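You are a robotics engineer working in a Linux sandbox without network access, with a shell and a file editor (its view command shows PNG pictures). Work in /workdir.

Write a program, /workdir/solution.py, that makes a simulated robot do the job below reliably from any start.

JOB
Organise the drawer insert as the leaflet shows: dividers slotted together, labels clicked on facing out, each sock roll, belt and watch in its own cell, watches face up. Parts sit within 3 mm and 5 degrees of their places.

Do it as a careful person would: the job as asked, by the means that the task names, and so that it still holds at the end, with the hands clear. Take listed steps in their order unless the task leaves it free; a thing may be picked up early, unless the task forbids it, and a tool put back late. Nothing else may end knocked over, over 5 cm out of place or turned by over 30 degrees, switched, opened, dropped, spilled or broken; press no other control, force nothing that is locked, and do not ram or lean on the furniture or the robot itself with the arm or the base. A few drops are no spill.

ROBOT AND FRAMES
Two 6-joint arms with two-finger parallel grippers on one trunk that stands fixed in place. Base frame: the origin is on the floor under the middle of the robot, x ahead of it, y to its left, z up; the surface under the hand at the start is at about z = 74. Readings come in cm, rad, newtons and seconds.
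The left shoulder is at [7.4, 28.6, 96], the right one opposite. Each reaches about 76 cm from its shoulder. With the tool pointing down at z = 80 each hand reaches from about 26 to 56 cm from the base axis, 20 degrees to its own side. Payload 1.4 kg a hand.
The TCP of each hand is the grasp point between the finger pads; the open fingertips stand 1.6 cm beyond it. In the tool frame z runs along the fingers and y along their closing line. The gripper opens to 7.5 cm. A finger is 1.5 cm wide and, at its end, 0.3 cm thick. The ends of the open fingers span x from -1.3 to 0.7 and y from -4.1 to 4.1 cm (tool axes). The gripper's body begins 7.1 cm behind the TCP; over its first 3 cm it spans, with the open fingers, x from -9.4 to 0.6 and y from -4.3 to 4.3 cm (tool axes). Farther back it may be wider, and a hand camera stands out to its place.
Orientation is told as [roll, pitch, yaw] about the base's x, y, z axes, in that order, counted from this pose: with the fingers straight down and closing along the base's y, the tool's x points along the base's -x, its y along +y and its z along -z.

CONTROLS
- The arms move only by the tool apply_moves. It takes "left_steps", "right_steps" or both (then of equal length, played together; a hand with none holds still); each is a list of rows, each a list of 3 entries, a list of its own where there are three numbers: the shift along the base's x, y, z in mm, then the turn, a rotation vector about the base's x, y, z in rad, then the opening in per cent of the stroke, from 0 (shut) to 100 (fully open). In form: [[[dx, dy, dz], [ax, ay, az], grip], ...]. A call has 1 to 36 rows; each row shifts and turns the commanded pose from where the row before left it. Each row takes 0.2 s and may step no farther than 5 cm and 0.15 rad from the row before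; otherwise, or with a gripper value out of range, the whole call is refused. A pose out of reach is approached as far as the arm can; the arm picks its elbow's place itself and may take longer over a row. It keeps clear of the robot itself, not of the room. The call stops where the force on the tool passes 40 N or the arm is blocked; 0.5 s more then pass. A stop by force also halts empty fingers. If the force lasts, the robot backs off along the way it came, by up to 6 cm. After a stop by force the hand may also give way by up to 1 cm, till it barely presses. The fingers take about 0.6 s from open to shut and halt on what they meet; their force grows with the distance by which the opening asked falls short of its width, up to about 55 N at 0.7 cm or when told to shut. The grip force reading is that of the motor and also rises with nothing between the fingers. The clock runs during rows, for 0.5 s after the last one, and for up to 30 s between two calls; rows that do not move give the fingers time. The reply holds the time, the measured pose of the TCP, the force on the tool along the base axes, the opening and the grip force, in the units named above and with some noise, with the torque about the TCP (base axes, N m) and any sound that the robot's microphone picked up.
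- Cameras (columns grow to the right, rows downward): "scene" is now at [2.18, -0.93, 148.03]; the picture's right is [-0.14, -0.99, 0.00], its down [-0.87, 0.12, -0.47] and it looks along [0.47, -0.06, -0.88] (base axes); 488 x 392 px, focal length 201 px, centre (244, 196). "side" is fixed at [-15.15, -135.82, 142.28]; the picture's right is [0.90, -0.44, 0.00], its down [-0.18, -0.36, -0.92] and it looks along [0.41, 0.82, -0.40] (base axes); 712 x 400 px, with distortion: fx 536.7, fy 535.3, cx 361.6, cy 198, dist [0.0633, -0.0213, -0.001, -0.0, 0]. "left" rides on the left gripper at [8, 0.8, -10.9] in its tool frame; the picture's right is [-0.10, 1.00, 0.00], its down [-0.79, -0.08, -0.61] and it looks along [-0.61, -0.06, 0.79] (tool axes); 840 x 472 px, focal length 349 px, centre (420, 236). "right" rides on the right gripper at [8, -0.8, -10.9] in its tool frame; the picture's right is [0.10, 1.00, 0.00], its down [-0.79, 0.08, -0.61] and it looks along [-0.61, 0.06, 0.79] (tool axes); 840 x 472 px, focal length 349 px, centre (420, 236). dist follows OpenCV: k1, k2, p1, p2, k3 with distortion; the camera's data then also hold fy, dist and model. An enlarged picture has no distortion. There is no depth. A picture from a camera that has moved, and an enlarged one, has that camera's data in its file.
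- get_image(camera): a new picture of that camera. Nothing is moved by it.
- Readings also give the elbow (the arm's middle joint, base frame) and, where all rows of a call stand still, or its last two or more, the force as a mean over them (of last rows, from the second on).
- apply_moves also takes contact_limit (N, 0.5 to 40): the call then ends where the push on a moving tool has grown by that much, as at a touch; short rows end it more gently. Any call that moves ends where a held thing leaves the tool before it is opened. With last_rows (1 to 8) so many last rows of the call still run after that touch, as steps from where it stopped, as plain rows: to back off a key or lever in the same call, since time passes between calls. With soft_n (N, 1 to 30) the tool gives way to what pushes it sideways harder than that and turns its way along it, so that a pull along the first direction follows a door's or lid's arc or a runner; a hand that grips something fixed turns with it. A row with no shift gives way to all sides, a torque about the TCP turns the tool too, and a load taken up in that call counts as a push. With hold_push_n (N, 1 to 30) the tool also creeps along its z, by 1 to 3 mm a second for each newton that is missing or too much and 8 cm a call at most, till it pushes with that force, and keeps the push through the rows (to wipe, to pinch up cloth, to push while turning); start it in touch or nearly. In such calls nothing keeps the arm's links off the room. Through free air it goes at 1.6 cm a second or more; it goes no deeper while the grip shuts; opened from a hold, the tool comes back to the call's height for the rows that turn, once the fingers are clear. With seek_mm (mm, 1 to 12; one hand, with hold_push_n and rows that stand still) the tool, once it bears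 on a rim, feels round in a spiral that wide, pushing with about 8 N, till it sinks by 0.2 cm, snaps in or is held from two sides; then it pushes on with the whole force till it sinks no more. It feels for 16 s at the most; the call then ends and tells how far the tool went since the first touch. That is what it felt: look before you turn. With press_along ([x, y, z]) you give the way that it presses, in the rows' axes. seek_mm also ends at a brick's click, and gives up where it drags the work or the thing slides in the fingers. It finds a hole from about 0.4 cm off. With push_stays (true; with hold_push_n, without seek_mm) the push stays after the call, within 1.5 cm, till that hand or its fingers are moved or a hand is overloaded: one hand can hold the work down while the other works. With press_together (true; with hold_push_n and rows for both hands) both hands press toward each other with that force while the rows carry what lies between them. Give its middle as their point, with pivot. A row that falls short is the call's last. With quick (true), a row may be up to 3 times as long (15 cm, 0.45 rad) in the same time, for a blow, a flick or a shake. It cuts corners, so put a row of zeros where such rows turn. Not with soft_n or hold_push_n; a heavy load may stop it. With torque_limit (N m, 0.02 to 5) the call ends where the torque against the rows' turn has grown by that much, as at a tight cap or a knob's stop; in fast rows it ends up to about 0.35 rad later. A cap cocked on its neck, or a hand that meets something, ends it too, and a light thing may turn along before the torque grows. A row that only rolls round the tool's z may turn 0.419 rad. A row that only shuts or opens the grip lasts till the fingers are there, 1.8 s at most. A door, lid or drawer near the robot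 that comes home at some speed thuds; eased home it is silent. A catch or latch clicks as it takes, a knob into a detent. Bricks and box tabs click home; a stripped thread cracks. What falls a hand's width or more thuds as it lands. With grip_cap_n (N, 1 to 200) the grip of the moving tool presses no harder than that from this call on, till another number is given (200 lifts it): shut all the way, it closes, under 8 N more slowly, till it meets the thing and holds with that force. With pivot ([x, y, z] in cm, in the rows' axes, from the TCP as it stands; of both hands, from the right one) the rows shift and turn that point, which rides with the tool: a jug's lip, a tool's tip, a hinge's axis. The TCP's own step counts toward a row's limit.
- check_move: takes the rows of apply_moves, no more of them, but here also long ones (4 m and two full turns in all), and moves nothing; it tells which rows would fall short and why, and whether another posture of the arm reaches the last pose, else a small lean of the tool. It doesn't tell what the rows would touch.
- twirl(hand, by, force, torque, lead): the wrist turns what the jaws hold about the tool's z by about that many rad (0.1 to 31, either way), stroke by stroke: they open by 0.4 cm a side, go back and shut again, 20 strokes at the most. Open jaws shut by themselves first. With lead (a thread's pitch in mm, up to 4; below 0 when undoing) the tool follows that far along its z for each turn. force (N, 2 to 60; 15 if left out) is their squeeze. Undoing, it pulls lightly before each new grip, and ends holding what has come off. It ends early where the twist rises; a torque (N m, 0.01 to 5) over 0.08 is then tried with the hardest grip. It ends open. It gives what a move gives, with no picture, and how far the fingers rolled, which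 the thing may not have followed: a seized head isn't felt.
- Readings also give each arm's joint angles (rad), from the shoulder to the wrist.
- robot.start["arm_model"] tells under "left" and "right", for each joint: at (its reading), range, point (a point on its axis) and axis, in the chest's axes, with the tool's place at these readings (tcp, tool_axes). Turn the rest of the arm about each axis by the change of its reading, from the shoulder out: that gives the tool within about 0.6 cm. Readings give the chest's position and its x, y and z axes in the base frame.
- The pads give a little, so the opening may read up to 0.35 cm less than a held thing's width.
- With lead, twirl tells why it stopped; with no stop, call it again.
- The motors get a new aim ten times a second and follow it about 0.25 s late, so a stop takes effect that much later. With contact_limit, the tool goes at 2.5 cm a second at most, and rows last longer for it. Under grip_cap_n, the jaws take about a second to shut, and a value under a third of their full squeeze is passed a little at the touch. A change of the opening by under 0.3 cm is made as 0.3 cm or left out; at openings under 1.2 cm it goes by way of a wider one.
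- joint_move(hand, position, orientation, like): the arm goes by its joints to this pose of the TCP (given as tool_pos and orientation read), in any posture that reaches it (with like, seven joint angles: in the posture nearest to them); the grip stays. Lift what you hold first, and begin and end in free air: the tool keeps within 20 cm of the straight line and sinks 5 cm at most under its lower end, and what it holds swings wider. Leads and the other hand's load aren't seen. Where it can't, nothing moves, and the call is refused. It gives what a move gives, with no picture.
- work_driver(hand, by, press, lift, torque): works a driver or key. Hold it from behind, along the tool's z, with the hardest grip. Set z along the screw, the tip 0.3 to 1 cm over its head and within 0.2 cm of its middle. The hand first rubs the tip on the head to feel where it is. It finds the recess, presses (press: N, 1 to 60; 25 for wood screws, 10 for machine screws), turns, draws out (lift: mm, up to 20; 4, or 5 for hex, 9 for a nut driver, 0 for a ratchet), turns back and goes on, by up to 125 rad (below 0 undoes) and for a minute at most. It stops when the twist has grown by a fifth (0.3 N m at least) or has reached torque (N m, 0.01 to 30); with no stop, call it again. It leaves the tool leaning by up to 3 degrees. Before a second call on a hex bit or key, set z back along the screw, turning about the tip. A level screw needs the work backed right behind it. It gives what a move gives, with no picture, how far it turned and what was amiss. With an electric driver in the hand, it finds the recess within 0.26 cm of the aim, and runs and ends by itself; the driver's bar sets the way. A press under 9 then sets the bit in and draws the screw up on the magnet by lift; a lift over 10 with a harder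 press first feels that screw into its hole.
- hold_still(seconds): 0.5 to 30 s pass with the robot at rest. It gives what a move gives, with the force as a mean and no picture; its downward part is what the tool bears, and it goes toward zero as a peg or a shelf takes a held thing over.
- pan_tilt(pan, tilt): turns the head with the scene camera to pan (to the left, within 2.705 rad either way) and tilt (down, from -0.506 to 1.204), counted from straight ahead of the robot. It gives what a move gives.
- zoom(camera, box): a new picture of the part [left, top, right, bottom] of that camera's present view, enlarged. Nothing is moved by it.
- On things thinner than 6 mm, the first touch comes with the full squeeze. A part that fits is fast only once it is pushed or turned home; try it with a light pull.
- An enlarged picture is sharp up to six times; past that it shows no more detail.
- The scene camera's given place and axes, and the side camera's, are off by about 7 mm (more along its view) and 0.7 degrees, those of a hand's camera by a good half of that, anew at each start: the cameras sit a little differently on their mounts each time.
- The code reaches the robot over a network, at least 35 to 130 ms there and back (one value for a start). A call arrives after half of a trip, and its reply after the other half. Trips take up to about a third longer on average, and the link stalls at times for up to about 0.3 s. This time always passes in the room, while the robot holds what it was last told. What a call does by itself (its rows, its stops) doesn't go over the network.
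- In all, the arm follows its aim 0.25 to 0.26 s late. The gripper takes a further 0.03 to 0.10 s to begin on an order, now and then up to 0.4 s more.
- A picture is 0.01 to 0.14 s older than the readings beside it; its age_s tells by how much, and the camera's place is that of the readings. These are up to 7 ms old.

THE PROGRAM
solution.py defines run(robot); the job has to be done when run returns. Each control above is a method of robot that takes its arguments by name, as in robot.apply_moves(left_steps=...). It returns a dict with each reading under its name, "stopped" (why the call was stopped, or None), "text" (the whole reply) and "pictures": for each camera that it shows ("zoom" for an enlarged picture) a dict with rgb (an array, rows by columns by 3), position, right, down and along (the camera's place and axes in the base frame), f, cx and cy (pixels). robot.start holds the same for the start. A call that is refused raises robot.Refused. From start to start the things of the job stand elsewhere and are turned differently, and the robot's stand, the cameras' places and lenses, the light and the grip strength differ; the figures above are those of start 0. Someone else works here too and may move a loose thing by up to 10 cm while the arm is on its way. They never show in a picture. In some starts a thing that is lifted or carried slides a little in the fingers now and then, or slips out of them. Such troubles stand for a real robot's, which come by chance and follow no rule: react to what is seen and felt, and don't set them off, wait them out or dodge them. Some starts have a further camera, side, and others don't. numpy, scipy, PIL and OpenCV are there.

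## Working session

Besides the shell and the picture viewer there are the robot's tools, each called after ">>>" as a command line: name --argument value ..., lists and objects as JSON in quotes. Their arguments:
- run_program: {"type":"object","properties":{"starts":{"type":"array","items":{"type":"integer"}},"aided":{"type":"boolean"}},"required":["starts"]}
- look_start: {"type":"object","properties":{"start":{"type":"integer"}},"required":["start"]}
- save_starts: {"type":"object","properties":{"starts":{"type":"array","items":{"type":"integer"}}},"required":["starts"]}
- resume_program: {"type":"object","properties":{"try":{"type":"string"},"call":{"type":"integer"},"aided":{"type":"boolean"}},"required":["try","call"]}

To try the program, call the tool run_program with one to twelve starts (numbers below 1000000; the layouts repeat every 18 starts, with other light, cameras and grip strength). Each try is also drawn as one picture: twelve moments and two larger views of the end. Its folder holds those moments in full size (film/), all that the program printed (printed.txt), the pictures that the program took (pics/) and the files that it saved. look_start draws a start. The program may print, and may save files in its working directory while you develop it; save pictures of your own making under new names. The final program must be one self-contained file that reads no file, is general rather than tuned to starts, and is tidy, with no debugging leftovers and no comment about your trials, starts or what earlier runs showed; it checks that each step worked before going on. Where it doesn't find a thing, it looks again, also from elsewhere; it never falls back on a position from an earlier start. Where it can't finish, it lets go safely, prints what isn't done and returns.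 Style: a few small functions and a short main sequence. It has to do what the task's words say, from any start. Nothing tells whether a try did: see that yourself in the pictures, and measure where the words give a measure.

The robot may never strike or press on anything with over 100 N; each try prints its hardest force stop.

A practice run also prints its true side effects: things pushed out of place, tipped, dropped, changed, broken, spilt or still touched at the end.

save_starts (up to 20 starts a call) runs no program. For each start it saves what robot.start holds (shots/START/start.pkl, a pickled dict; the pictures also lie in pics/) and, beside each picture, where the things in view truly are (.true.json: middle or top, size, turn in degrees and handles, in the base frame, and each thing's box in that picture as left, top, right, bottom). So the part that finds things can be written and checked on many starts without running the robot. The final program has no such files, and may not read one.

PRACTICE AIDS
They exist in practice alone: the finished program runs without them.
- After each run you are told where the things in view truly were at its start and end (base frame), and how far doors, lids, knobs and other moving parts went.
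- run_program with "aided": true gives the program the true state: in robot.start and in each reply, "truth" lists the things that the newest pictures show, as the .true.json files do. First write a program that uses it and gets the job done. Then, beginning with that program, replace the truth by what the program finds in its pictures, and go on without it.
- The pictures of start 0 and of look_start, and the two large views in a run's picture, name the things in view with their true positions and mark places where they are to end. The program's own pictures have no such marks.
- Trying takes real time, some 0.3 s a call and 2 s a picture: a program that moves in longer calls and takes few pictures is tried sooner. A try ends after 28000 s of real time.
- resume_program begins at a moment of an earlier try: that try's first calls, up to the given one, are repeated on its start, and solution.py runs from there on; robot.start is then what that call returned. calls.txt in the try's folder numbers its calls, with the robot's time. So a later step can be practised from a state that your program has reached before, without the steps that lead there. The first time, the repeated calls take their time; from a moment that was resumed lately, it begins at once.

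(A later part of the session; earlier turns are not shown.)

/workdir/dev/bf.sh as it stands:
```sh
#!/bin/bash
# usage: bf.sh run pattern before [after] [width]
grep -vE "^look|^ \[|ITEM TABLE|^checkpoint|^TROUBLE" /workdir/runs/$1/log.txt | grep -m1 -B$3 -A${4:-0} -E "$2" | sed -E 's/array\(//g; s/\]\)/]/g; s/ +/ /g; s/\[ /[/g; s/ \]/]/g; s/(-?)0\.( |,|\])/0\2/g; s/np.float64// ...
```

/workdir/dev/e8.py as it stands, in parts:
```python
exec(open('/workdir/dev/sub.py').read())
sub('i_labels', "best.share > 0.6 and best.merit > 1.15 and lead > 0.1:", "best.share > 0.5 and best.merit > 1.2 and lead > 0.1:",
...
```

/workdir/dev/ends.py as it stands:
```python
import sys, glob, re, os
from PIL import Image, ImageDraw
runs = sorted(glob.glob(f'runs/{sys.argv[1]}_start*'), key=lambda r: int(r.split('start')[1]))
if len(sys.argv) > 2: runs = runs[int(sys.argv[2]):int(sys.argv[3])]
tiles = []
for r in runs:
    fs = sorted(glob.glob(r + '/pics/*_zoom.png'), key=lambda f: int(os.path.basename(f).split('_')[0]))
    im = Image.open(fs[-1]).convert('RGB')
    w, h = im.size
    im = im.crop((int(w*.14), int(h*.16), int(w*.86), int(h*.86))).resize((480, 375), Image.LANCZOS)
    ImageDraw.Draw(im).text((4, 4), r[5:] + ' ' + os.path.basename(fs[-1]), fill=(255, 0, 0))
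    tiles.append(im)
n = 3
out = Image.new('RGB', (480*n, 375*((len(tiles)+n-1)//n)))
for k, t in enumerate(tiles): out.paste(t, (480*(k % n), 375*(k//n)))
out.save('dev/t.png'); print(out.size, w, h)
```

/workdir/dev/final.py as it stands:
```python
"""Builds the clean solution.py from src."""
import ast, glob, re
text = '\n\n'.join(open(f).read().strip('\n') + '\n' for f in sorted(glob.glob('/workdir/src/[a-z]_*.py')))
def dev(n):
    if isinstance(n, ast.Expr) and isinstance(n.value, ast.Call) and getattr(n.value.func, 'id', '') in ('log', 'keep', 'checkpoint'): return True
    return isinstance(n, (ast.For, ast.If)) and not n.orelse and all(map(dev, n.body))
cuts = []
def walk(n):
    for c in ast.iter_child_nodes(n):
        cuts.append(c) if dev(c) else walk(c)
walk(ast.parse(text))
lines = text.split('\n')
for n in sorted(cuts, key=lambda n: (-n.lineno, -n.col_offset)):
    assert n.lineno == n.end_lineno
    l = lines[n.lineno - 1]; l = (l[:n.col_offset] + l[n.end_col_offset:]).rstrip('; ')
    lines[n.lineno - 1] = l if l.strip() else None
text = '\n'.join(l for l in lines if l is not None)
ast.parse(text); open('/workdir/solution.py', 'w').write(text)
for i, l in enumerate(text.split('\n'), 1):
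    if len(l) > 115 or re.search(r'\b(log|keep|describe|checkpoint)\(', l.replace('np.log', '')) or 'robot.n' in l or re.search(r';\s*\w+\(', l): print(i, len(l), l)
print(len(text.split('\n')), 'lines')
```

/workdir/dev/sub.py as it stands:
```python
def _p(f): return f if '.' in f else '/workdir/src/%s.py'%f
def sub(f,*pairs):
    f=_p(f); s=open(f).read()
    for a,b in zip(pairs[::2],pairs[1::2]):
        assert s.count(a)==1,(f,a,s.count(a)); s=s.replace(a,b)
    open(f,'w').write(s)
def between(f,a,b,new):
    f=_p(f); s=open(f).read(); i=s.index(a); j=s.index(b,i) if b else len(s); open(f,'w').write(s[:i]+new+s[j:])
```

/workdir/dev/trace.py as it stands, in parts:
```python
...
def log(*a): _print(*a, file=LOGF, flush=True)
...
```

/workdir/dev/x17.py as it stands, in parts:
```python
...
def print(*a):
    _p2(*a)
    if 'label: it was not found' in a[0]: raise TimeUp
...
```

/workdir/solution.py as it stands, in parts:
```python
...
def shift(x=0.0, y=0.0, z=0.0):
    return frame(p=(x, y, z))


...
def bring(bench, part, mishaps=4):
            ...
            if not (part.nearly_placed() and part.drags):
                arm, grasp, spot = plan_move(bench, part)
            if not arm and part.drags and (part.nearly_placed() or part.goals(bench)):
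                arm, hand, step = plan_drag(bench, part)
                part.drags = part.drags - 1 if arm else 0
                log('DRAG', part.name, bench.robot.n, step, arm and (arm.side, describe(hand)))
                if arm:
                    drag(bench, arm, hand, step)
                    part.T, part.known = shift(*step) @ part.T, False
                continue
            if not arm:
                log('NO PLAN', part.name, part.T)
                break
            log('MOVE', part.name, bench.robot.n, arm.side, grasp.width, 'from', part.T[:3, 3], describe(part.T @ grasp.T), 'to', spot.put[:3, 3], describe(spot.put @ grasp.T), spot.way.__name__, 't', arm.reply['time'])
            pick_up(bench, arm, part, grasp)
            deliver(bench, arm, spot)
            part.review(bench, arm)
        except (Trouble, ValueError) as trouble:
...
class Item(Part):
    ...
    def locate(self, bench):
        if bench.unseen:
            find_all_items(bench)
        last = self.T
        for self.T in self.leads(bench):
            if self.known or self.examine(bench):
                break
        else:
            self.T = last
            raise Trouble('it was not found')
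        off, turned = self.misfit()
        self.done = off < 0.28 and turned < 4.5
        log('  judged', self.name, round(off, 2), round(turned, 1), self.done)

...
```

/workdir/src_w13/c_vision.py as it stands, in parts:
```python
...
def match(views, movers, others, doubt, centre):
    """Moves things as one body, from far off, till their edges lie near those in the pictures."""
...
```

```bash
cd /workdir && grep -n "def belt_shape\|def belt" -A12 src/b_models.py; cat > dev/q8.py <<'EOF'
import numpy as np,re
np.set_printoptions(precision=2,suppress=True)
T={145:((45.85,-4.0,-1),[(53.5,-8.0,-146),(45.7,-7.8,-171),(38.0,-7.6,84)]),105:((50.5,6,0),[(58.9,2.1,-57),(50.3,2.1,-61),(42.6,2.3,70)]),102:((50.4,-3.38,-2),[(58.5,-7.2,100),(50.5,-6.9,135),(42.2,-6.9,-82)]),148:((40.5,6.1,0),[(48.4,2.1,-6),(40.4,2.3,-170),(32.3,2.3,-110)])}
R=lambda a:np.array([[np.cos(np.radians(a)),-np.sin(np.radians(a))],[np.sin(np.radians(a)),np.cos(np.radians(a))]])
for s,((x,y,a),B) in T.items():
    L=open(f'runs/043_start{s}/log.txt').read()
    for name,cx,(bx,by,ba) in zip(('black','brown','cream'),(8,0,-8),B):
        p=R(-a)@np.array([bx-x,by-y]); m=re.findall(r'examined \d+ %s belt \[(.*?)\] \[(.*?)\]'%name,L)[-1]; q=np.array(m[1].split(),float)[:2]
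        print(s,name,'true off',p-(cx,-3.75),'seen off',q-(cx,-3.75),'diff',p-q,'in belt frame',R(-ba)@(p-q),m[0])
EOF
python dev/q8.py; dev/bf.sh 043_start105 "MOVE black belt" 1 16
```

```text
118:def belt_shape(top, side):
119-    return Shape([(disc(2.7, (0, 2.95)), side), (disc(2.7, (2.95, 3)), top),
120-                  (disc(0.58, (-0.01, 3.01)), np.multiply(side, 0.3))], 0.5)
121-
122-
123-def watch_shape(colour):
124-    """A watch on its cushion, with the strap along x."""
125-    return Shape([(pillow(rounded(2.16, 1.81, 4, 12), 1.99, ((1, 2.1), (0.76, 2.62))), CUSHION),
126-                  (pillow(rounded(2.23, 2.02, 4, 12), 2.02, ((1, 0.45),)), colour),
127-                  (disc(1.78, (3.85, 4.43)), colour), (disc(1.45, (4.3, 4.45)), WHITE)], 0.5)
128-
129-
130-LABELS = {'pink label': (label_shape((225, 138, 170)), 7.5),
145 black true off [-0.28 -0.12] seen off [-0.23 -0.16] diff [-0.05  0.04] in belt frame [ 0.02 -0.07] 0.65 0.6 
145 brown true off [-0.08 -0.05] seen off [ 0.   -0.15] diff [-0.08  0.1 ] in belt frame [ 0.07 -0.11] 0.93 0.79
145 cream true off [0.21 0.01] seen off [0.11 0.04] diff [ 0.1  -0.03] in belt frame [-0.02 -0.11] 0.95 0.78
105 black true off [ 0.4  -0.15] seen off [0.22 0.02] diff [ 0.18 -0.17] in belt frame [0.24 0.06] 0.52 0.53
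105 brown true off [-0.2  -0.15] seen off [-0.15 -0.01] diff [-0.05 -0.14] in belt frame [ 0.1  -0.11] 0.94 0.76
105 cream true off [0.1  0.05] seen off [-0.02  0.07] diff [ 0.12 -0.02] in belt frame [ 0.02 -0.12] 1.03 0.8 
102 black true off [0.23 0.22] seen off [0.07 0.09] diff [0.16 0.13] in belt frame [ 0.1  -0.18] 0.75 0.69
102 brown true off [0.22 0.24] seen off [0.18 0.11] diff [0.04 0.13] in belt frame [ 0.06 -0.12] 0.85 0.69
102 cream true off [-0.07 -0.05] seen off [-0.04  0.01] diff [-0.03 -0.06] in belt frame [ 0.06 -0.04] 0.98 0.78
148 black true off [-0.1  -0.25] seen off [-0.17 -0.05] diff [ 0.07 -0.2 ] in belt frame [ 0.09 -0.19] 0.67 0.64
148 brown true off [-0.1  -0.05] seen off [-0.05 -0.06] diff [-0.05  0.01] in belt frame [ 0.05 -0.02] 0.85 0.73
148 cream true off [-0.2  -0.05] seen off [-0.09 -0.07] diff [-0.11  0.02] in belt frame [ 0.02 -0.11] 0.97 0.74
 judged black belt 39.83 0.0 False
MOVE black belt 906 right 5.7 from [15.6 -42.84 0] [yaw -2 lean 35] to [-4. -24. 0.15] [yaw -0 lean 35] set_down t 1914.8
 item black belt [0.74 0.63] at [15.64 -42.85 0.06] [0.03 -0.01 0.06] [-1. 0 2.]
 picked 914 width 5.58 of 5.7 force 16.5 [-0.07 0 0.04]
 measure black belt (0.54, [0.25, 0.11, -0.11], [0 , 0.5, 0])
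 set down [-0.09 -0.04 -0.06] [-0.19 0.15 0.19]
 room 0.8
 insert 0.81 [0.03 -0.01 -0.05]
 item black belt [0.66 0.55] at [-4.45 -23.96 0.01] [-0.45 0.04 0.01] [1. 4. 4.]
 examined 938 black belt [0.71 0.55] [-4.35 -23.97 1.5] up 1.00
 judged black belt 23.71 0.0 False
MOVE black belt 938 left 5.7 from [-4.35 -23.97 0] [yaw -22 lean 41] to [8. -3.75 1.9] [yaw -45 lean 41] set_down t 1875.0
 item black belt [0.71 0.72] at [-4.23 -23.96 -0.08] [0.12 0.01 -0.08] [0 0 -5.]
 picked 952 width 5.58 of 5.7 force 17.3 [-0.02 0.03 -0.16]
 insert 0.78 [0.03 -0.02 -0.06]
 measure black belt (0.34, [0.04, 0.07, -0.06], [-0.2, -0.2, 0]) (0.46, [0.34, -0.19, -0.79], [-0.3, 0 , 0])
 set down [0.11 0.03 -0.05] [-0.07 -0.18 0.1]
 room 0.36
```

```bash
cd /workdir && python - <<'EOF'
import re,glob,numpy as np
out={}; fin={}
for r in sorted(glob.glob('runs/03[378]_*')+glob.glob('runs/04[123]_*')):
    try: L=open(r+'/log.txt').read().splitlines()
    except: continue
    last={}; pend={}
    for l in L:
        m=re.match(r'  judged (\w+ (sock|belt|watch)) ([\d.]+) ([\d.]+)',l)
        if m:
            n=m[1]
            if n in pend: out.setdefault(m[2],[]).append((pend.pop(n),(float(m[3]),float(m[4]))))
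            last[n]=(float(m[3]),float(m[4]))
        m=re.match(r'DRAG (\w+ \w+)',l)
        if m and m[1] in last and last[m[1]][0]<1.9: pend[m[1]]=last[m[1]]
    for n,v in last.items(): fin.setdefault(n.split()[1],[]).append(v)
for k,v in out.items(): print(k,' '.join('%.2f>%.2f(%.0f)'%(a[0],b[0],b[1]) for a,b in v))
for k,v in fin.items(): v=np.array(v); print(k,len(v),[(t,round(np.mean(v[:,0]>t),2)) for t in(.15,.18,.2,.22,.25)],np.percentile(v[:,1],[50,90,99]))
EOF
```

```text
sock 0.41>0.87(1) 0.87>0.08(4) 0.50>0.01(0) 0.42>0.07(1) 0.33>0.12(1) 0.64>0.09(1) 0.37>0.14(0) 0.30>0.24(0) 0.32>0.18(1) 0.35>0.08(0) 0.64>0.26(0) 1.37>0.20(0) 0.38>0.47(0) 0.47>0.07(1) 0.29>0.12(1) 0.39>0.08(1) 0.41>0.17(0) 0.44>0.12(2) 0.64>0.12(0) 0.56>0.18(2) 0.36>0.14(2) 0.36>0.09(0) 0.30>0.23(1) 0.30>0.04(0) 0.30>0.04(2)
belt 0.33>0.09(0) 0.36>0.18(0) 0.33>0.06(0) 0.29>0.11(0) 0.34>0.11(0) 1.13>0.09(0) 0.39>0.27(0) 0.40>0.14(0) 0.55>0.20(0) 0.55>0.04(0) 0.31>0.09(0) 0.43>0.22(0)
watch 0.30>0.08(0) 0.40>0.13(0) 0.29>0.03(5) 0.44>0.19(2) 0.32>0.19(1) 0.28>0.04(2) 0.34>0.03(0)
sock 311 [(0.15, np.float64(0.28)), (0.18, np.float64(0.17)), (0.2, np.float64(0.12)), (0.22, np.float64(0.07)), (0.25, np.float64(0.05))] [0.5  1.3  2.19]
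belt 153 [(0.15, np.float64(0.33)), (0.18, np.float64(0.22)), (0.2, np.float64(0.16)), (0.22, np.float64(0.1)), (0.25, np.float64(0.04))] [0. 0. 0.]
watch 152 [(0.15, np.float64(0.26)), (0.18, np.float64(0.14)), (0.2, np.float64(0.08)), (0.22, np.float64(0.06)), (0.25, np.float64(0.01))] [0.7   1.6   2.598]
```

```bash
cd /workdir && python - <<'EOF'
exec(open('dev/sub.py').read())
sub('j_items',"self.done = off < 0.28 and turned < 4.5","self.done = off < (0.2 if self.drags > 2 else 0.28) and turned < 4.5")
sub('g_carry',"""                    part.T, part.known = shift(*step) @ part.T, False
                continue""","""                    part.T = shift(*step) @ part.T
                part.known = False
                continue""")
EOF
python dev/final.py; python dev/unused.py; wc -l solution.py; cp solution.py final_v3.py; grep -nE "\blog\(|keep\(|checkpoint|open\(|truth" solution.py | grep -v "np.log" | head
```

```text
2227 lines
long fit 35
long plan_move 37
long slot_divider 41
hang_label 1835 {'bench'}
click_label 1840 {'bench'}
unused def run
slack 1411 {'T'}
stops 1415 {'bench'}
refuges 1418 {'bench'}
vantage 1422 {'arm'}
colour_test 1426 {'views', 'others'}
slack 1769 {'T'}
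goals 1778 {'bench'}
goals 1870 {'bench'}
review 1927 {'arm', 'bench'}
review 2131 {'arm', 'bench'}
undefined set()
2226 solution.py
```

>>> run_program --starts '[156,157,158,159,160,161,162,163,164,165,166,167]'

```text
start 156: the program ran to its end; ended at 2541 s after 1168 calls; force stops 0; side effects: none; picture: runs/044_start156/film.png
truly, at the start (base frame, cm): drawer insert middle [50.4, -3.5, 78.0], turned -92.0 degrees; long divider middle [53.0, 17.0, 76.8], turned -2.0 degrees; long divider middle [53.1, 20.8, 76.8], turned -2.0 degrees; short divider middle [53.2, 24.6, 76.8], turned -2.0 degrees; short divider middle [53.4, 28.4, 76.8], turned -2.0 degrees; short divider middle [53.5, 32.2, 76.8], turned -2.0 degrees; sock roll middle [56.2, -25.6, 77.2], turned -98.0 degrees; sock roll middle [38.6, -33.9, 77.2], turned -92.0 degrees; sock roll middle [55.7, -43.2, 77.2], turned -86.0 degrees; sock roll middle [47.5, -25.4, 77.2], turned -98.0 degrees; sock roll middle [64.7, -34.7, 77.2], turned -92.0 degrees; sock roll middle [47.0, -43.0, 77.2], turned -86.0 degrees; coiled belt middle [61.1, -52.8, 75.5], turned 11.0 degrees; coiled belt middle [35.9, -25.7, 76.3], turned 85.0 degrees; coiled belt middle [47.3, -34.2, 76.3], turned 128.0 degrees; padded watch middle [64.9, -25.9, 77.0], turned -92.0 degrees
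truly, at the end (base frame, cm): drawer insert middle [50.4, -3.4, 78.0], turned -92.0 degrees; long divider middle [54.4, -3.5, 77.6], turned -92.0 degrees; long divider middle [46.4, -3.2, 77.6], turned -92.0 degrees; short divider middle [50.2, -10.9, 77.6], turned -2.0 degrees; short divider middle [50.4, -3.4, 77.6], turned -2.0 degrees; short divider middle [50.7, 4.1, 77.6], turned -2.0 degrees; sock roll middle [58.7, 7.6, 78.0], turned 87.0 degrees; sock roll middle [50.8, 7.9, 78.0], turned -89.0 degrees; sock roll middle [42.8, 8.0, 78.0], turned -91.0 degrees; sock roll middle [58.5, 0.2, 78.0], turned 91.0 degrees; sock roll middle [50.4, 0.2, 78.0], turned -92.0 degrees; sock roll middle [42.5, 0.7, 78.0], turned 89.0 degrees; coiled belt middle [58.5, -7.3, 77.1], turned 101.0 degrees; coiled belt middle [50.5, -7.1, 77.1], turned 128.0 degrees; coiled belt middle [42.2, -6.9, 77.1], turned -81.0 degrees; padded watch middle [58.0, -14.8, 77.8], turned -92.0 degrees
back long divider: it is not where it was
The drawer insert is organised.

start 157: the program ran to its end; ended at 2515 s after 1116 calls; force stops 0; side effects: none; picture: runs/044_start157/film.png
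truly, at the start (base frame, cm): drawer insert middle [45.5, 11.0, 78.0], turned -90.0 degrees; long divider middle [47.5, 31.5, 76.8], turned 0.0 degrees; long divider middle [47.5, 35.3, 76.8], turned 0.0 degrees; short divider middle [47.5, 39.1, 76.8], turned 0.0 degrees; short divider middle [47.5, 42.9, 76.8], turned 0.0 degrees; short divider middle [47.5, 46.7, 76.8], turned 0.0 degrees; sock roll middle [51.9, -11.0, 77.2], turned -96.0 degrees; sock roll middle [34.5, -19.8, 77.2], turned -90.0 degrees; sock roll middle [51.9, -28.6, 77.2], turned -84.0 degrees; sock roll middle [43.2, -11.0, 77.2], turned -96.0 degrees; sock roll middle [60.6, -19.8, 77.2], turned -90.0 degrees; sock roll middle [43.6, -30.3, 77.2], turned -58.0 degrees; coiled belt middle [62.8, -32.3, 76.3], turned -76.0 degrees; coiled belt middle [34.5, -11.0, 76.3], turned 20.0 degrees; coiled belt middle [43.2, -19.8, 76.3], turned 130.0 degrees; padded watch middle [60.6, -11.0, 77.0], turned -90.0 degrees
truly, at the end (base frame, cm): drawer insert middle [45.4, 11.1, 78.0], turned -90.0 degrees; long divider middle [49.4, 11.1, 77.6], turned -90.0 degrees; long divider middle [41.3, 11.1, 77.6], turned -90.0 degrees; short divider middle [45.4, 3.6, 77.6], turned 0.0 degrees; short divider middle [45.4, 11.1, 77.6], turned 0.0 degrees; short divider middle [45.3, 18.6, 77.6], turned 0.0 degrees; sock roll middle [53.3, 22.4, 78.0], turned -91.0 degrees; sock roll middle [45.4, 22.4, 78.0], turned -90.0 degrees; sock roll middle [37.4, 22.3, 78.0], turned 90.0 degrees; sock roll middle [53.3, 14.9, 78.0], turned -91.0 degrees; sock roll middle [45.3, 14.8, 78.0], turned -90.0 degrees; sock roll middle [37.4, 14.9, 78.0], turned 91.0 degrees; coiled belt middle [53.4, 7.2, 77.1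], turned -55.0 degrees; coiled belt middle [45.4, 7.4, 77.1], turned 65.0 degrees; coiled belt middle [37.2, 7.3, 77.1], turned -125.0 degrees; padded watch middle [53.3, 0.0, 77.8], turned -90.0 degrees
The drawer insert is organised.

start 158: the program ran to its end; ended at 2331 s after 1071 calls; force stops 0; side effects: none; picture: runs/044_start158/film.png
truly, at the start (base frame, cm): drawer insert middle [45.5, 6.0, 78.0], turned -90.0 degrees; long divider middle [47.5, 26.5, 76.8], turned 0.0 degrees; long divider middle [47.5, 30.3, 76.8], turned 0.0 degrees; short divider middle [47.5, 34.1, 76.8], turned 0.0 degrees; short divider middle [47.5, 37.9, 76.8], turned 0.0 degrees; short divider middle [47.5, 41.7, 76.8], turned 0.0 degrees; sock roll middle [51.9, -16.0, 77.2], turned -96.0 degrees; sock roll middle [34.5, -24.8, 77.2], turned -90.0 degrees; sock roll middle [51.9, -33.6, 77.2], turned -84.0 degrees; sock roll middle [43.2, -16.0, 77.2], turned -96.0 degrees; sock roll middle [60.1, -19.6, 77.2], turned -54.0 degrees; sock roll middle [40.5, -34.5, 77.2], turned 7.0 degrees; coiled belt middle [60.6, -33.6, 76.3], turned -90.0 degrees; coiled belt middle [34.5, -16.0, 76.3], turned 20.0 degrees; coiled belt middle [43.2, -24.8, 76.3], turned 130.0 degrees; padded watch middle [55.6, -43.5, 76.2], turned 174.0 degrees
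truly, at the end (base frame, cm): drawer insert middle [45.5, 6.0, 78.0], turned -90.0 degrees; long divider middle [49.5, 6.0, 77.6], turned -90.0 degrees; long divider middle [41.5, 6.0, 77.6], turned -90.0 degrees; short divider middle [45.5, -1.5, 77.6], turned 0.0 degrees; short divider middle [45.5, 6.0, 77.6], turned 0.0 degrees; short divider middle [45.4, 13.5, 77.6], turned 0.0 degrees; sock roll middle [53.5, 17.2, 78.0], turned -91.0 degrees; sock roll middle [45.3, 17.2, 78.0], turned -91.0 degrees; sock roll middle [37.4, 17.2, 78.0], turned 90.0 degrees; sock roll middle [53.4, 9.9, 78.0], turned -91.0 degrees; sock roll middle [45.4, 9.8, 78.0], turned -89.0 degrees; sock roll middle [37.4, 9.7, 78.0], turned 90.0 degrees; coiled belt middle [53.5, 2.2, 77.1], turned 0.0 degrees; coiled belt middle [45.4, 2.2, 77.1], turned 5.0 degrees; coiled belt middle [37.4, 2.2, 77.1], turned -95.0 degrees; padded watch middle [53.5, -5.2, 77.8], turned -87.0 degrees
pink sock: the fingers do not get down beside it
The drawer insert is organised.

start 159: the program ran to its end; ended at 3169 s after 1392 calls; force stops 0; side effects: none; picture: runs/044_start159/film.png
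truly, at the start (base frame, cm): drawer insert middle [50.5, 6.0, 78.0], turned -90.0 degrees; long divider middle [52.5, 26.5, 76.8], turned 0.0 degrees; long divider middle [52.5, 30.3, 76.8], turned 0.0 degrees; short divider middle [52.5, 34.1, 76.8], turned 0.0 degrees; short divider middle [52.5, 37.9, 76.8], turned 0.0 degrees; short divider middle [52.5, 41.7, 76.8], turned 0.0 degrees; sock roll middle [56.9, -16.0, 77.2], turned -96.0 degrees; sock roll middle [39.5, -24.8, 77.2], turned -90.0 degrees; sock roll middle [56.9, -33.6, 77.2], turned -84.0 degrees; sock roll middle [48.2, -16.0, 77.2], turned -96.0 degrees; sock roll middle [64.9, -27.8, 77.2], turned 92.0 degrees; sock roll middle [48.2, -33.6, 77.2], turned -84.0 degrees; coiled belt middle [66.1, -36.9, 76.3], turned -39.0 degrees; coiled belt middle [39.7, -17.6, 76.3], turned -1.0 degrees; coiled belt middle [48.2, -24.8, 76.3], turned 130.0 degrees; padded watch middle [68.4, -10.2, 77.0], turned 119.0 degrees
truly, at the end (base frame, cm): drawer insert middle [50.5, 6.1, 78.0], turned -90.0 degrees; long divider middle [54.5, 6.0, 77.6], turned -90.0 degrees; long divider middle [46.5, 6.1, 77.6], turned -90.0 degrees; short divider middle [50.5, -1.4, 77.6], turned 0.0 degrees; short divider middle [50.5, 6.1, 77.6], turned 0.0 degrees; short divider middle [50.5, 13.6, 77.6], turned 0.0 degrees; sock roll middle [58.5, 17.4, 78.0], turned -90.0 degrees; sock roll middle [50.6, 17.4, 78.0], turned -90.0 degrees; sock roll middle [42.5, 17.3, 78.0], turned 89.0 degrees; sock roll middle [58.5, 9.8, 78.0], turned -90.0 degrees; sock roll middle [50.3, 9.8, 78.0], turned 89.0 degrees; sock roll middle [42.5, 9.9, 78.0], turned 90.0 degrees; coiled belt middle [58.4, 2.2, 77.1], turned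 -90.0 degrees; coiled belt middle [50.5, 2.3, 77.1], turned 59.0 degrees; coiled belt middle [42.3, 2.4, 77.1], turned -125.0 degrees; padded watch middle [58.7, -5.1, 77.8], turned 89.0 degrees
gold watch: the right arm stopped: stopped in row 1 (right hand): the held thing left the tool; the commanded pose is now the measured one
The drawer insert is organised.

start 160: the program ran to its end; ended at 3089 s after 1288 calls; force stops 0; side effects: none; picture: runs/044_start160/film.png
truly, at the start (base frame, cm): drawer insert middle [40.5, 11.0, 78.0], turned -90.0 degrees; long divider middle [42.5, 31.5, 76.8], turned 0.0 degrees; long divider middle [42.5, 35.3, 76.8], turned 0.0 degrees; short divider middle [42.5, 39.1, 76.8], turned 0.0 degrees; short divider middle [42.5, 42.9, 76.8], turned 0.0 degrees; short divider middle [42.5, 46.7, 76.8], turned 0.0 degrees; sock roll middle [46.9, -11.0, 77.2], turned -96.0 degrees; sock roll middle [29.5, -19.8, 77.2], turned -90.0 degrees; sock roll middle [46.9, -28.6, 77.2], turned -84.0 degrees; sock roll middle [38.2, -11.0, 77.2], turned -96.0 degrees; sock roll middle [49.9, -37.7, 76.4], turned 79.0 degrees; sock roll middle [38.2, -28.6, 77.2], turned -84.0 degrees; coiled belt middle [55.6, -28.6, 76.3], turned -90.0 degrees; coiled belt middle [29.5, -11.0, 76.3], turned 20.0 degrees; coiled belt middle [38.2, -19.8, 76.3], turned 130.0 degrees; padded watch middle [57.2, -20.3, 77.0], turned 7.0 degrees
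truly, at the end (base frame, cm): drawer insert middle [40.5, 11.0, 78.0], turned -90.0 degrees; long divider middle [44.5, 11.0, 77.6], turned -90.0 degrees; long divider middle [36.5, 11.0, 77.6], turned -90.0 degrees; short divider middle [40.5, 3.5, 77.6], turned 0.0 degrees; short divider middle [40.5, 11.0, 77.6], turned 0.0 degrees; short divider middle [40.5, 18.5, 77.6], turned 0.0 degrees; sock roll middle [48.6, 22.4, 78.0], turned -91.0 degrees; sock roll middle [40.6, 22.1, 78.0], turned -91.0 degrees; sock roll middle [32.5, 22.2, 78.0], turned 89.0 degrees; sock roll middle [48.5, 14.9, 78.0], turned -91.0 degrees; sock roll middle [40.4, 14.7, 78.0], turned 89.0 degrees; sock roll middle [32.6, 14.6, 78.0], turned -90.0 degrees; coiled belt middle [48.6, 7.2, 77.1], turned 15.0 degrees; coiled belt middle [40.8, 7.2, 77.1], turned 79.0 degrees; coiled belt middle [32.3, 7.2, 77.1], turned -107.0 degrees; padded watch middle [48.4, -0.2, 77.8], turned 91.0 degrees
Not done: yellow label

start 161: the program ran to its end; ended at 2573 s after 1171 calls; force stops 0; side effects: none; picture: runs/044_start161/film.png
truly, at the start (base frame, cm): drawer insert middle [45.5, -4.0, 78.0], turned -90.0 degrees; long divider middle [47.5, 16.5, 76.8], turned 0.0 degrees; long divider middle [47.5, 20.3, 76.8], turned 0.0 degrees; short divider middle [47.5, 24.1, 76.8], turned 0.0 degrees; short divider middle [47.5, 27.9, 76.8], turned 0.0 degrees; short divider middle [47.5, 31.7, 76.8], turned 0.0 degrees; sock roll middle [51.1, -24.6, 77.2], turned 173.0 degrees; sock roll middle [32.4, -37.2, 77.2], turned 23.0 degrees; sock roll middle [51.9, -43.6, 77.2], turned -84.0 degrees; sock roll middle [43.2, -26.0, 77.2], turned -96.0 degrees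; sock roll middle [62.2, -30.0, 77.2], turned -38.0 degrees; sock roll middle [43.2, -43.6, 77.2], turned -84.0 degrees; coiled belt middle [61.8, -53.8, 75.5], turned -55.0 degrees; coiled belt middle [34.5, -26.0, 76.3], turned 20.0 degrees; coiled belt middle [43.2, -34.8, 76.3], turned 130.0 degrees; padded watch middle [62.8, -22.1, 77.0], turned 2.0 degrees
truly, at the end (base frame, cm): drawer insert middle [45.5, -3.9, 78.0], turned -90.0 degrees; long divider middle [49.5, -3.9, 77.6], turned -90.0 degrees; long divider middle [41.5, -3.9, 77.6], turned -90.0 degrees; short divider middle [45.5, -11.4, 77.6], turned 0.0 degrees; short divider middle [45.5, -3.9, 77.6], turned 0.0 degrees; short divider middle [45.5, 3.5, 77.6], turned 0.0 degrees; sock roll middle [53.4, 7.3, 78.0], turned 90.0 degrees; sock roll middle [45.4, 7.3, 78.0], turned 90.0 degrees; sock roll middle [37.4, 7.4, 78.0], turned 90.0 degrees; sock roll middle [53.3, -0.1, 78.0], turned -90.0 degrees; sock roll middle [45.5, -0.3, 78.0], turned -89.0 degrees; sock roll middle [37.5, -0.2, 78.0], turned 90.0 degrees; coiled belt middle [53.7, -7.7, 77.1], turned 5.0 degrees; coiled belt middle [45.4, -7.6, 77.1], turned -160.0 degrees; coiled belt middle [37.4, -7.7, 77.1], turned -106.0 degrees; padded watch middle [53.5, -15.2, 77.8], turned 90.0 degrees
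The drawer insert is organised.

start 162: the program ran to its end; ended at 2183 s after 1020 calls; force stops 0; side effects: none; picture: runs/044_start162/film.png
truly, at the start (base frame, cm): drawer insert middle [35.5, -4.0, 78.0], turned -90.0 degrees; long divider middle [37.5, 16.5, 76.8], turned 0.0 degrees; long divider middle [37.5, 20.3, 76.8], turned 0.0 degrees; short divider middle [37.5, 24.1, 76.8], turned 0.0 degrees; short divider middle [37.5, 27.9, 76.8], turned 0.0 degrees; short divider middle [37.5, 31.7, 76.8], turned 0.0 degrees; sock roll middle [41.9, -26.0, 77.2], turned -96.0 degrees; sock roll middle [24.5, -34.8, 77.2], turned -90.0 degrees; sock roll middle [41.9, -43.6, 77.2], turned -84.0 degrees; sock roll middle [33.2, -26.0, 77.2], turned -96.0 degrees; sock roll middle [50.6, -30.6, 77.2], turned 127.0 degrees; sock roll middle [33.8, -45.8, 77.2], turned -98.0 degrees; coiled belt middle [50.6, -43.6, 76.3], turned -90.0 degrees; coiled belt middle [24.5, -26.0, 76.3], turned 20.0 degrees; coiled belt middle [33.2, -34.8, 76.3], turned 130.0 degrees; padded watch middle [53.0, -53.6, 76.2], turned 159.0 degrees
truly, at the end (base frame, cm): drawer insert middle [35.5, -3.9, 78.0], turned -90.0 degrees; long divider middle [39.5, -4.0, 77.6], turned -90.0 degrees; long divider middle [31.5, -3.9, 77.6], turned -90.0 degrees; short divider middle [35.5, -11.4, 77.6], turned 0.0 degrees; short divider middle [35.5, -3.9, 77.6], turned 0.0 degrees; short divider middle [35.5, 3.6, 77.6], turned 0.0 degrees; sock roll middle [43.3, 7.4, 78.0], turned -90.0 degrees; sock roll middle [35.4, 7.4, 78.0], turned -90.0 degrees; sock roll middle [27.6, 7.3, 78.0], turned 91.0 degrees; sock roll middle [43.5, -0.3, 78.0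], turned -89.0 degrees; sock roll middle [35.4, -0.2, 78.0], turned -90.0 degrees; sock roll middle [27.4, -0.2, 78.0], turned 91.0 degrees; coiled belt middle [43.5, -7.6, 77.1], turned 90.0 degrees; coiled belt middle [35.6, -7.8, 77.1], turned 55.0 degrees; coiled belt middle [27.3, -7.6, 77.1], turned -155.0 degrees; padded watch middle [43.6, -15.3, 77.8], turned -90.0 degrees
The drawer insert is organised.

start 163: the program ran to its end; ended at 2357 s after 1052 calls; force stops 0; side effects: none; picture: runs/044_start163/film.png
truly, at the start (base frame, cm): drawer insert middle [45.9, -4.0, 78.0], turned -91.0 degrees; long divider middle [48.2, 16.4, 76.8], turned -1.0 degrees; long divider middle [48.2, 20.2, 76.8], turned -1.0 degrees; short divider middle [48.3, 24.0, 76.8], turned -1.0 degrees; short divider middle [48.4, 27.8, 76.8], turned -1.0 degrees; short divider middle [48.4, 31.6, 76.8], turned -1.0 degrees; sock roll middle [51.9, -26.1, 77.2], turned -97.0 degrees; sock roll middle [34.4, -34.7, 77.2], turned -91.0 degrees; sock roll middle [51.7, -43.7, 77.2], turned -85.0 degrees; sock roll middle [43.2, -26.0, 77.2], turned -97.0 degrees; sock roll middle [60.5, -35.1, 77.2], turned -91.0 degrees; sock roll middle [43.0, -43.6, 77.2], turned -85.0 degrees; coiled belt middle [60.6, -48.8, 76.2], turned 144.0 degrees; coiled belt middle [34.5, -25.9, 76.3], turned 19.0 degrees; coiled belt middle [43.1, -34.8, 76.3], turned 129.0 degrees; padded watch middle [62.1, -25.4, 77.0], turned 55.0 degrees
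truly, at the end (base frame, cm): drawer insert middle [45.9, -4.0, 78.0], turned -91.0 degrees; long divider middle [49.8, -4.1, 77.6], turned -91.0 degrees; long divider middle [41.8, -4.0, 77.6], turned -91.0 degrees; short divider middle [45.7, -11.5, 77.6], turned -1.0 degrees; short divider middle [45.8, -4.0, 77.6], turned -1.0 degrees; short divider middle [45.9, 3.5, 77.6], turned -1.0 degrees; sock roll middle [54.1, 7.2, 78.0], turned -91.0 degrees; sock roll middle [45.8, 7.2, 78.0], turned -90.0 degrees; sock roll middle [38.0, 7.3, 78.0], turned 89.0 degrees; sock roll middle [53.8, -0.4, 78.0], turned -91.0 degrees; sock roll middle [45.9, -0.3, 78.0], turned -90.0 degrees; sock roll middle [37.9, -0.2, 78.0], turned 89.0 degrees; coiled belt middle [53.7, -7.9, 77.1], turned -125.0 degrees; coiled belt middle [45.8, -7.6, 77.1], turned -161.0 degrees; coiled belt middle [37.7, -7.7, 77.1], turned -97.0 degrees; padded watch middle [53.6, -15.4, 77.8], turned 89.0 degrees
white sock: it is not where it was
The drawer insert is organised.

start 164: the program ran to its end; ended at 2615 s after 1097 calls; force stops 0; side effects: none; picture: runs/044_start164/film.png
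truly, at the start (base frame, cm): drawer insert middle [40.5, 1.0, 78.0], turned -90.0 degrees; long divider middle [42.5, 21.5, 76.8], turned 0.0 degrees; long divider middle [42.5, 25.3, 76.8], turned 0.0 degrees; short divider middle [42.5, 29.1, 76.8], turned 0.0 degrees; short divider middle [42.5, 32.9, 76.8], turned 0.0 degrees; short divider middle [42.5, 36.7, 76.8], turned 0.0 degrees; sock roll middle [46.9, -21.0, 77.2], turned -96.0 degrees; sock roll middle [26.2, -30.8, 77.2], turned 58.0 degrees; sock roll middle [46.9, -38.6, 77.2], turned -84.0 degrees; sock roll middle [38.2, -21.0, 77.2], turned -96.0 degrees; sock roll middle [56.5, -28.1, 77.2], turned 8.0 degrees; sock roll middle [38.2, -38.6, 77.2], turned -84.0 degrees; coiled belt middle [55.6, -38.6, 76.3], turned -90.0 degrees; coiled belt middle [29.5, -21.0, 76.3], turned 20.0 degrees; coiled belt middle [39.8, -31.1, 76.3], turned 2.0 degrees; padded watch middle [55.6, -21.0, 77.0], turned -90.0 degrees
truly, at the end (base frame, cm): drawer insert middle [40.5, 1.1, 78.0], turned -90.0 degrees; long divider middle [44.5, 1.2, 77.6], turned -90.0 degrees; long divider middle [36.5, 1.2, 77.6], turned -90.0 degrees; short divider middle [40.5, -6.4, 77.6], turned 0.0 degrees; short divider middle [40.4, 1.1, 77.6], turned 0.0 degrees; short divider middle [40.5, 8.6, 77.6], turned 0.0 degrees; sock roll middle [48.5, 12.3, 78.0], turned -90.0 degrees; sock roll middle [40.4, 12.2, 78.0], turned -90.0 degrees; sock roll middle [32.6, 12.4, 78.0], turned 90.0 degrees; sock roll middle [48.4, 4.8, 78.0], turned -90.0 degrees; sock roll middle [40.5, 4.7, 78.0], turned 90.0 degrees; sock roll middle [32.6, 5.0, 78.0], turned 90.0 degrees; coiled belt middle [48.4, -2.7, 77.1], turned 14.0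 degrees; coiled belt middle [40.5, -2.7, 77.1], turned 95.0 degrees; coiled belt middle [32.5, -2.6, 77.1], turned 151.0 degrees; padded watch middle [48.4, -10.2, 77.8], turned -91.0 degrees
The drawer insert is organised.

start 165: the program ran to its end; ended at 2250 s after 977 calls; force stops 0; side effects: none; picture: runs/044_start165/film.png
truly, at the start (base frame, cm): drawer insert middle [40.5, 6.0, 78.0], turned -90.0 degrees; long divider middle [42.5, 26.5, 76.8], turned 0.0 degrees; long divider middle [42.5, 30.3, 76.8], turned 0.0 degrees; short divider middle [42.5, 34.1, 76.8], turned 0.0 degrees; short divider middle [42.5, 37.9, 76.8], turned 0.0 degrees; short divider middle [42.5, 41.7, 76.8], turned 0.0 degrees; sock roll middle [46.9, -16.0, 77.2], turned -96.0 degrees; sock roll middle [29.5, -24.8, 77.2], turned -90.0 degrees; sock roll middle [46.9, -33.6, 77.2], turned -84.0 degrees; sock roll middle [38.2, -16.0, 77.2], turned -96.0 degrees; sock roll middle [57.2, -15.0, 77.2], turned 93.0 degrees; sock roll middle [35.3, -32.9, 77.2], turned -136.0 degrees; coiled belt middle [57.2, -30.1, 76.3], turned 128.0 degrees; coiled belt middle [29.5, -16.0, 76.3], turned 20.0 degrees; coiled belt middle [36.9, -24.4, 76.3], turned -96.0 degrees; padded watch middle [55.0, -43.7, 76.2], turned -172.0 degrees
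truly, at the end (base frame, cm): drawer insert middle [40.5, 6.1, 78.0], turned -90.0 degrees; long divider middle [44.5, 6.1, 77.6], turned -90.0 degrees; long divider middle [36.5, 6.1, 77.6], turned -90.0 degrees; short divider middle [40.4, -1.4, 77.6], turned 0.0 degrees; short divider middle [40.5, 6.1, 77.6], turned 0.0 degrees; short divider middle [40.4, 13.6, 77.6], turned 0.0 degrees; sock roll middle [48.6, 17.3, 78.0], turned -90.0 degrees; sock roll middle [40.5, 17.3, 78.0], turned -91.0 degrees; sock roll middle [32.3, 17.3, 78.0], turned 90.0 degrees; sock roll middle [48.4, 9.9, 78.0], turned -91.0 degrees; sock roll middle [40.5, 9.8, 78.0], turned 89.0 degrees; sock roll middle [32.6, 9.8, 78.0], turned -90.0 degrees; coiled belt middle [48.5, 2.4, 77.1], turned 143.0 degrees; coiled belt middle [40.5, 2.5, 77.1], turned 95.0 degrees; coiled belt middle [32.3, 2.4, 77.1], turned -156.0 degrees; padded watch middle [48.4, -5.2, 77.8], turned -91.0 degrees
front long divider: it is not seated
The drawer insert is organised.

start 166: the program ran to its end; ended at 2323 s after 1029 calls; force stops 0; side effects: none; picture: runs/044_start166/film.png
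truly, at the start (base frame, cm): drawer insert middle [40.5, 6.0, 78.0], turned -90.0 degrees; long divider middle [42.5, 26.5, 76.8], turned 0.0 degrees; long divider middle [42.5, 30.3, 76.8], turned 0.0 degrees; short divider middle [42.5, 34.1, 76.8], turned 0.0 degrees; short divider middle [42.5, 37.9, 76.8], turned 0.0 degrees; short divider middle [42.5, 41.7, 76.8], turned 0.0 degrees; sock roll middle [46.9, -16.0, 77.2], turned -96.0 degrees; sock roll middle [29.5, -24.8, 77.2], turned -90.0 degrees; sock roll middle [46.9, -33.6, 77.2], turned -84.0 degrees; sock roll middle [39.9, -16.1, 77.2], turned 2.0 degrees; sock roll middle [55.1, -27.4, 77.2], turned -70.0 degrees; sock roll middle [38.0, -35.1, 77.2], turned -96.0 degrees; coiled belt middle [51.4, -43.6, 75.5], turned -136.0 degrees; coiled belt middle [29.5, -16.0, 76.3], turned 20.0 degrees; coiled belt middle [38.2, -24.8, 76.3], turned 130.0 degrees; padded watch middle [56.0, -18.5, 77.0], turned -48.0 degrees
truly, at the end (base frame, cm): drawer insert middle [40.5, 6.1, 78.0], turned -90.0 degrees; long divider middle [44.5, 6.1, 77.6], turned -90.0 degrees; long divider middle [36.6, 6.1, 77.6], turned -90.0 degrees; short divider middle [40.5, -1.5, 77.6], turned 0.0 degrees; short divider middle [40.5, 6.1, 77.6], turned 0.0 degrees; short divider middle [40.6, 13.6, 77.6], turned 0.0 degrees; sock roll middle [48.4, 17.3, 78.0], turned -92.0 degrees; sock roll middle [40.7, 17.3, 78.0], turned -90.0 degrees; sock roll middle [32.6, 17.4, 78.0], turned 89.0 degrees; sock roll middle [48.7, 9.8, 78.0], turned -90.0 degrees; sock roll middle [40.6, 9.7, 78.0], turned 88.0 degrees; sock roll middle [32.5, 9.7, 78.0], turned 90.0 degrees; coiled belt middle [48.7, 2.2, 77.1], turned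 -2.0 degrees; coiled belt middle [40.6, 2.3, 77.1], turned 96.0 degrees; coiled belt middle [32.6, 2.3, 77.1], turned 70.0 degrees; padded watch middle [48.5, -5.2, 77.8], turned 90.0 degrees
The drawer insert is organised.

start 167: the program ran to its end; ended at 2761 s after 1191 calls; force stops 0; side effects: none; picture: runs/044_start167/film.png
truly, at the start (base frame, cm): drawer insert middle [45.5, 11.0, 78.0], turned -90.0 degrees; long divider middle [47.5, 31.5, 76.8], turned 0.0 degrees; long divider middle [47.5, 35.3, 76.8], turned 0.0 degrees; short divider middle [47.5, 39.1, 76.8], turned 0.0 degrees; short divider middle [47.5, 42.9, 76.8], turned 0.0 degrees; short divider middle [47.5, 46.7, 76.8], turned 0.0 degrees; sock roll middle [51.9, -11.0, 77.2], turned -96.0 degrees; sock roll middle [31.5, -20.2, 77.2], turned -99.0 degrees; sock roll middle [51.9, -28.6, 77.2], turned -84.0 degrees; sock roll middle [43.2, -11.0, 77.2], turned -96.0 degrees; sock roll middle [52.9, -37.8, 76.4], turned 26.0 degrees; sock roll middle [43.2, -28.6, 77.2], turned -84.0 degrees; coiled belt middle [59.4, -22.9, 76.3], turned 72.0 degrees; coiled belt middle [33.0, -11.8, 76.3], turned 78.0 degrees; coiled belt middle [43.2, -19.8, 76.3], turned 130.0 degrees; padded watch middle [63.1, -9.2, 77.0], turned 120.0 degrees
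truly, at the end (base frame, cm): drawer insert middle [45.5, 11.0, 78.0], turned -90.0 degrees; long divider middle [49.5, 11.0, 77.6], turned -90.0 degrees; long divider middle [41.5, 11.0, 77.6], turned -90.0 degrees; short divider middle [45.5, 3.5, 77.6], turned 0.0 degrees; short divider middle [45.5, 11.0, 77.6], turned 0.0 degrees; short divider middle [45.5, 18.5, 77.6], turned 0.0 degrees; sock roll middle [53.7, 22.3, 78.0], turned -91.0 degrees; sock roll middle [45.6, 22.3, 78.0], turned -90.0 degrees; sock roll middle [37.4, 22.3, 78.0], turned -91.0 degrees; sock roll middle [53.6, 14.8, 78.0], turned -90.0 degrees; sock roll middle [45.4, 14.8, 78.0], turned 90.0 degrees; sock roll middle [37.5, 14.8, 78.0], turned -90.0 degrees; coiled belt middle [53.4, 7.3, 77.1], turned 178.0 degrees; coiled belt middle [45.6, 7.1, 77.1], turned -56.0 degrees; coiled belt middle [37.4, 7.3, 77.1], turned -96.0 degrees; padded watch middle [53.5, -0.2, 77.8], turned 90.0 degrees
The drawer insert is organised.
```

```bash
cd /workdir && python dev/ends.py 044; ls runs/044_start160 runs/044_start160/film; ls runs/044_start160/pics | wc -l
```

```text
(1440, 1500) 488 392
runs/044_start160:
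calls.txt
film
film.png
pics
printed.txt
solution.py

runs/044_start160/film:
00_0s.png
01_52s.png
02_158s.png
03_250s.png
04_487s.png
05_751s.png
06_1040s.png
07_1301s.png
08_1788s.png
09_2204s.png
10_2862s.png
11_3089s.png
684
```

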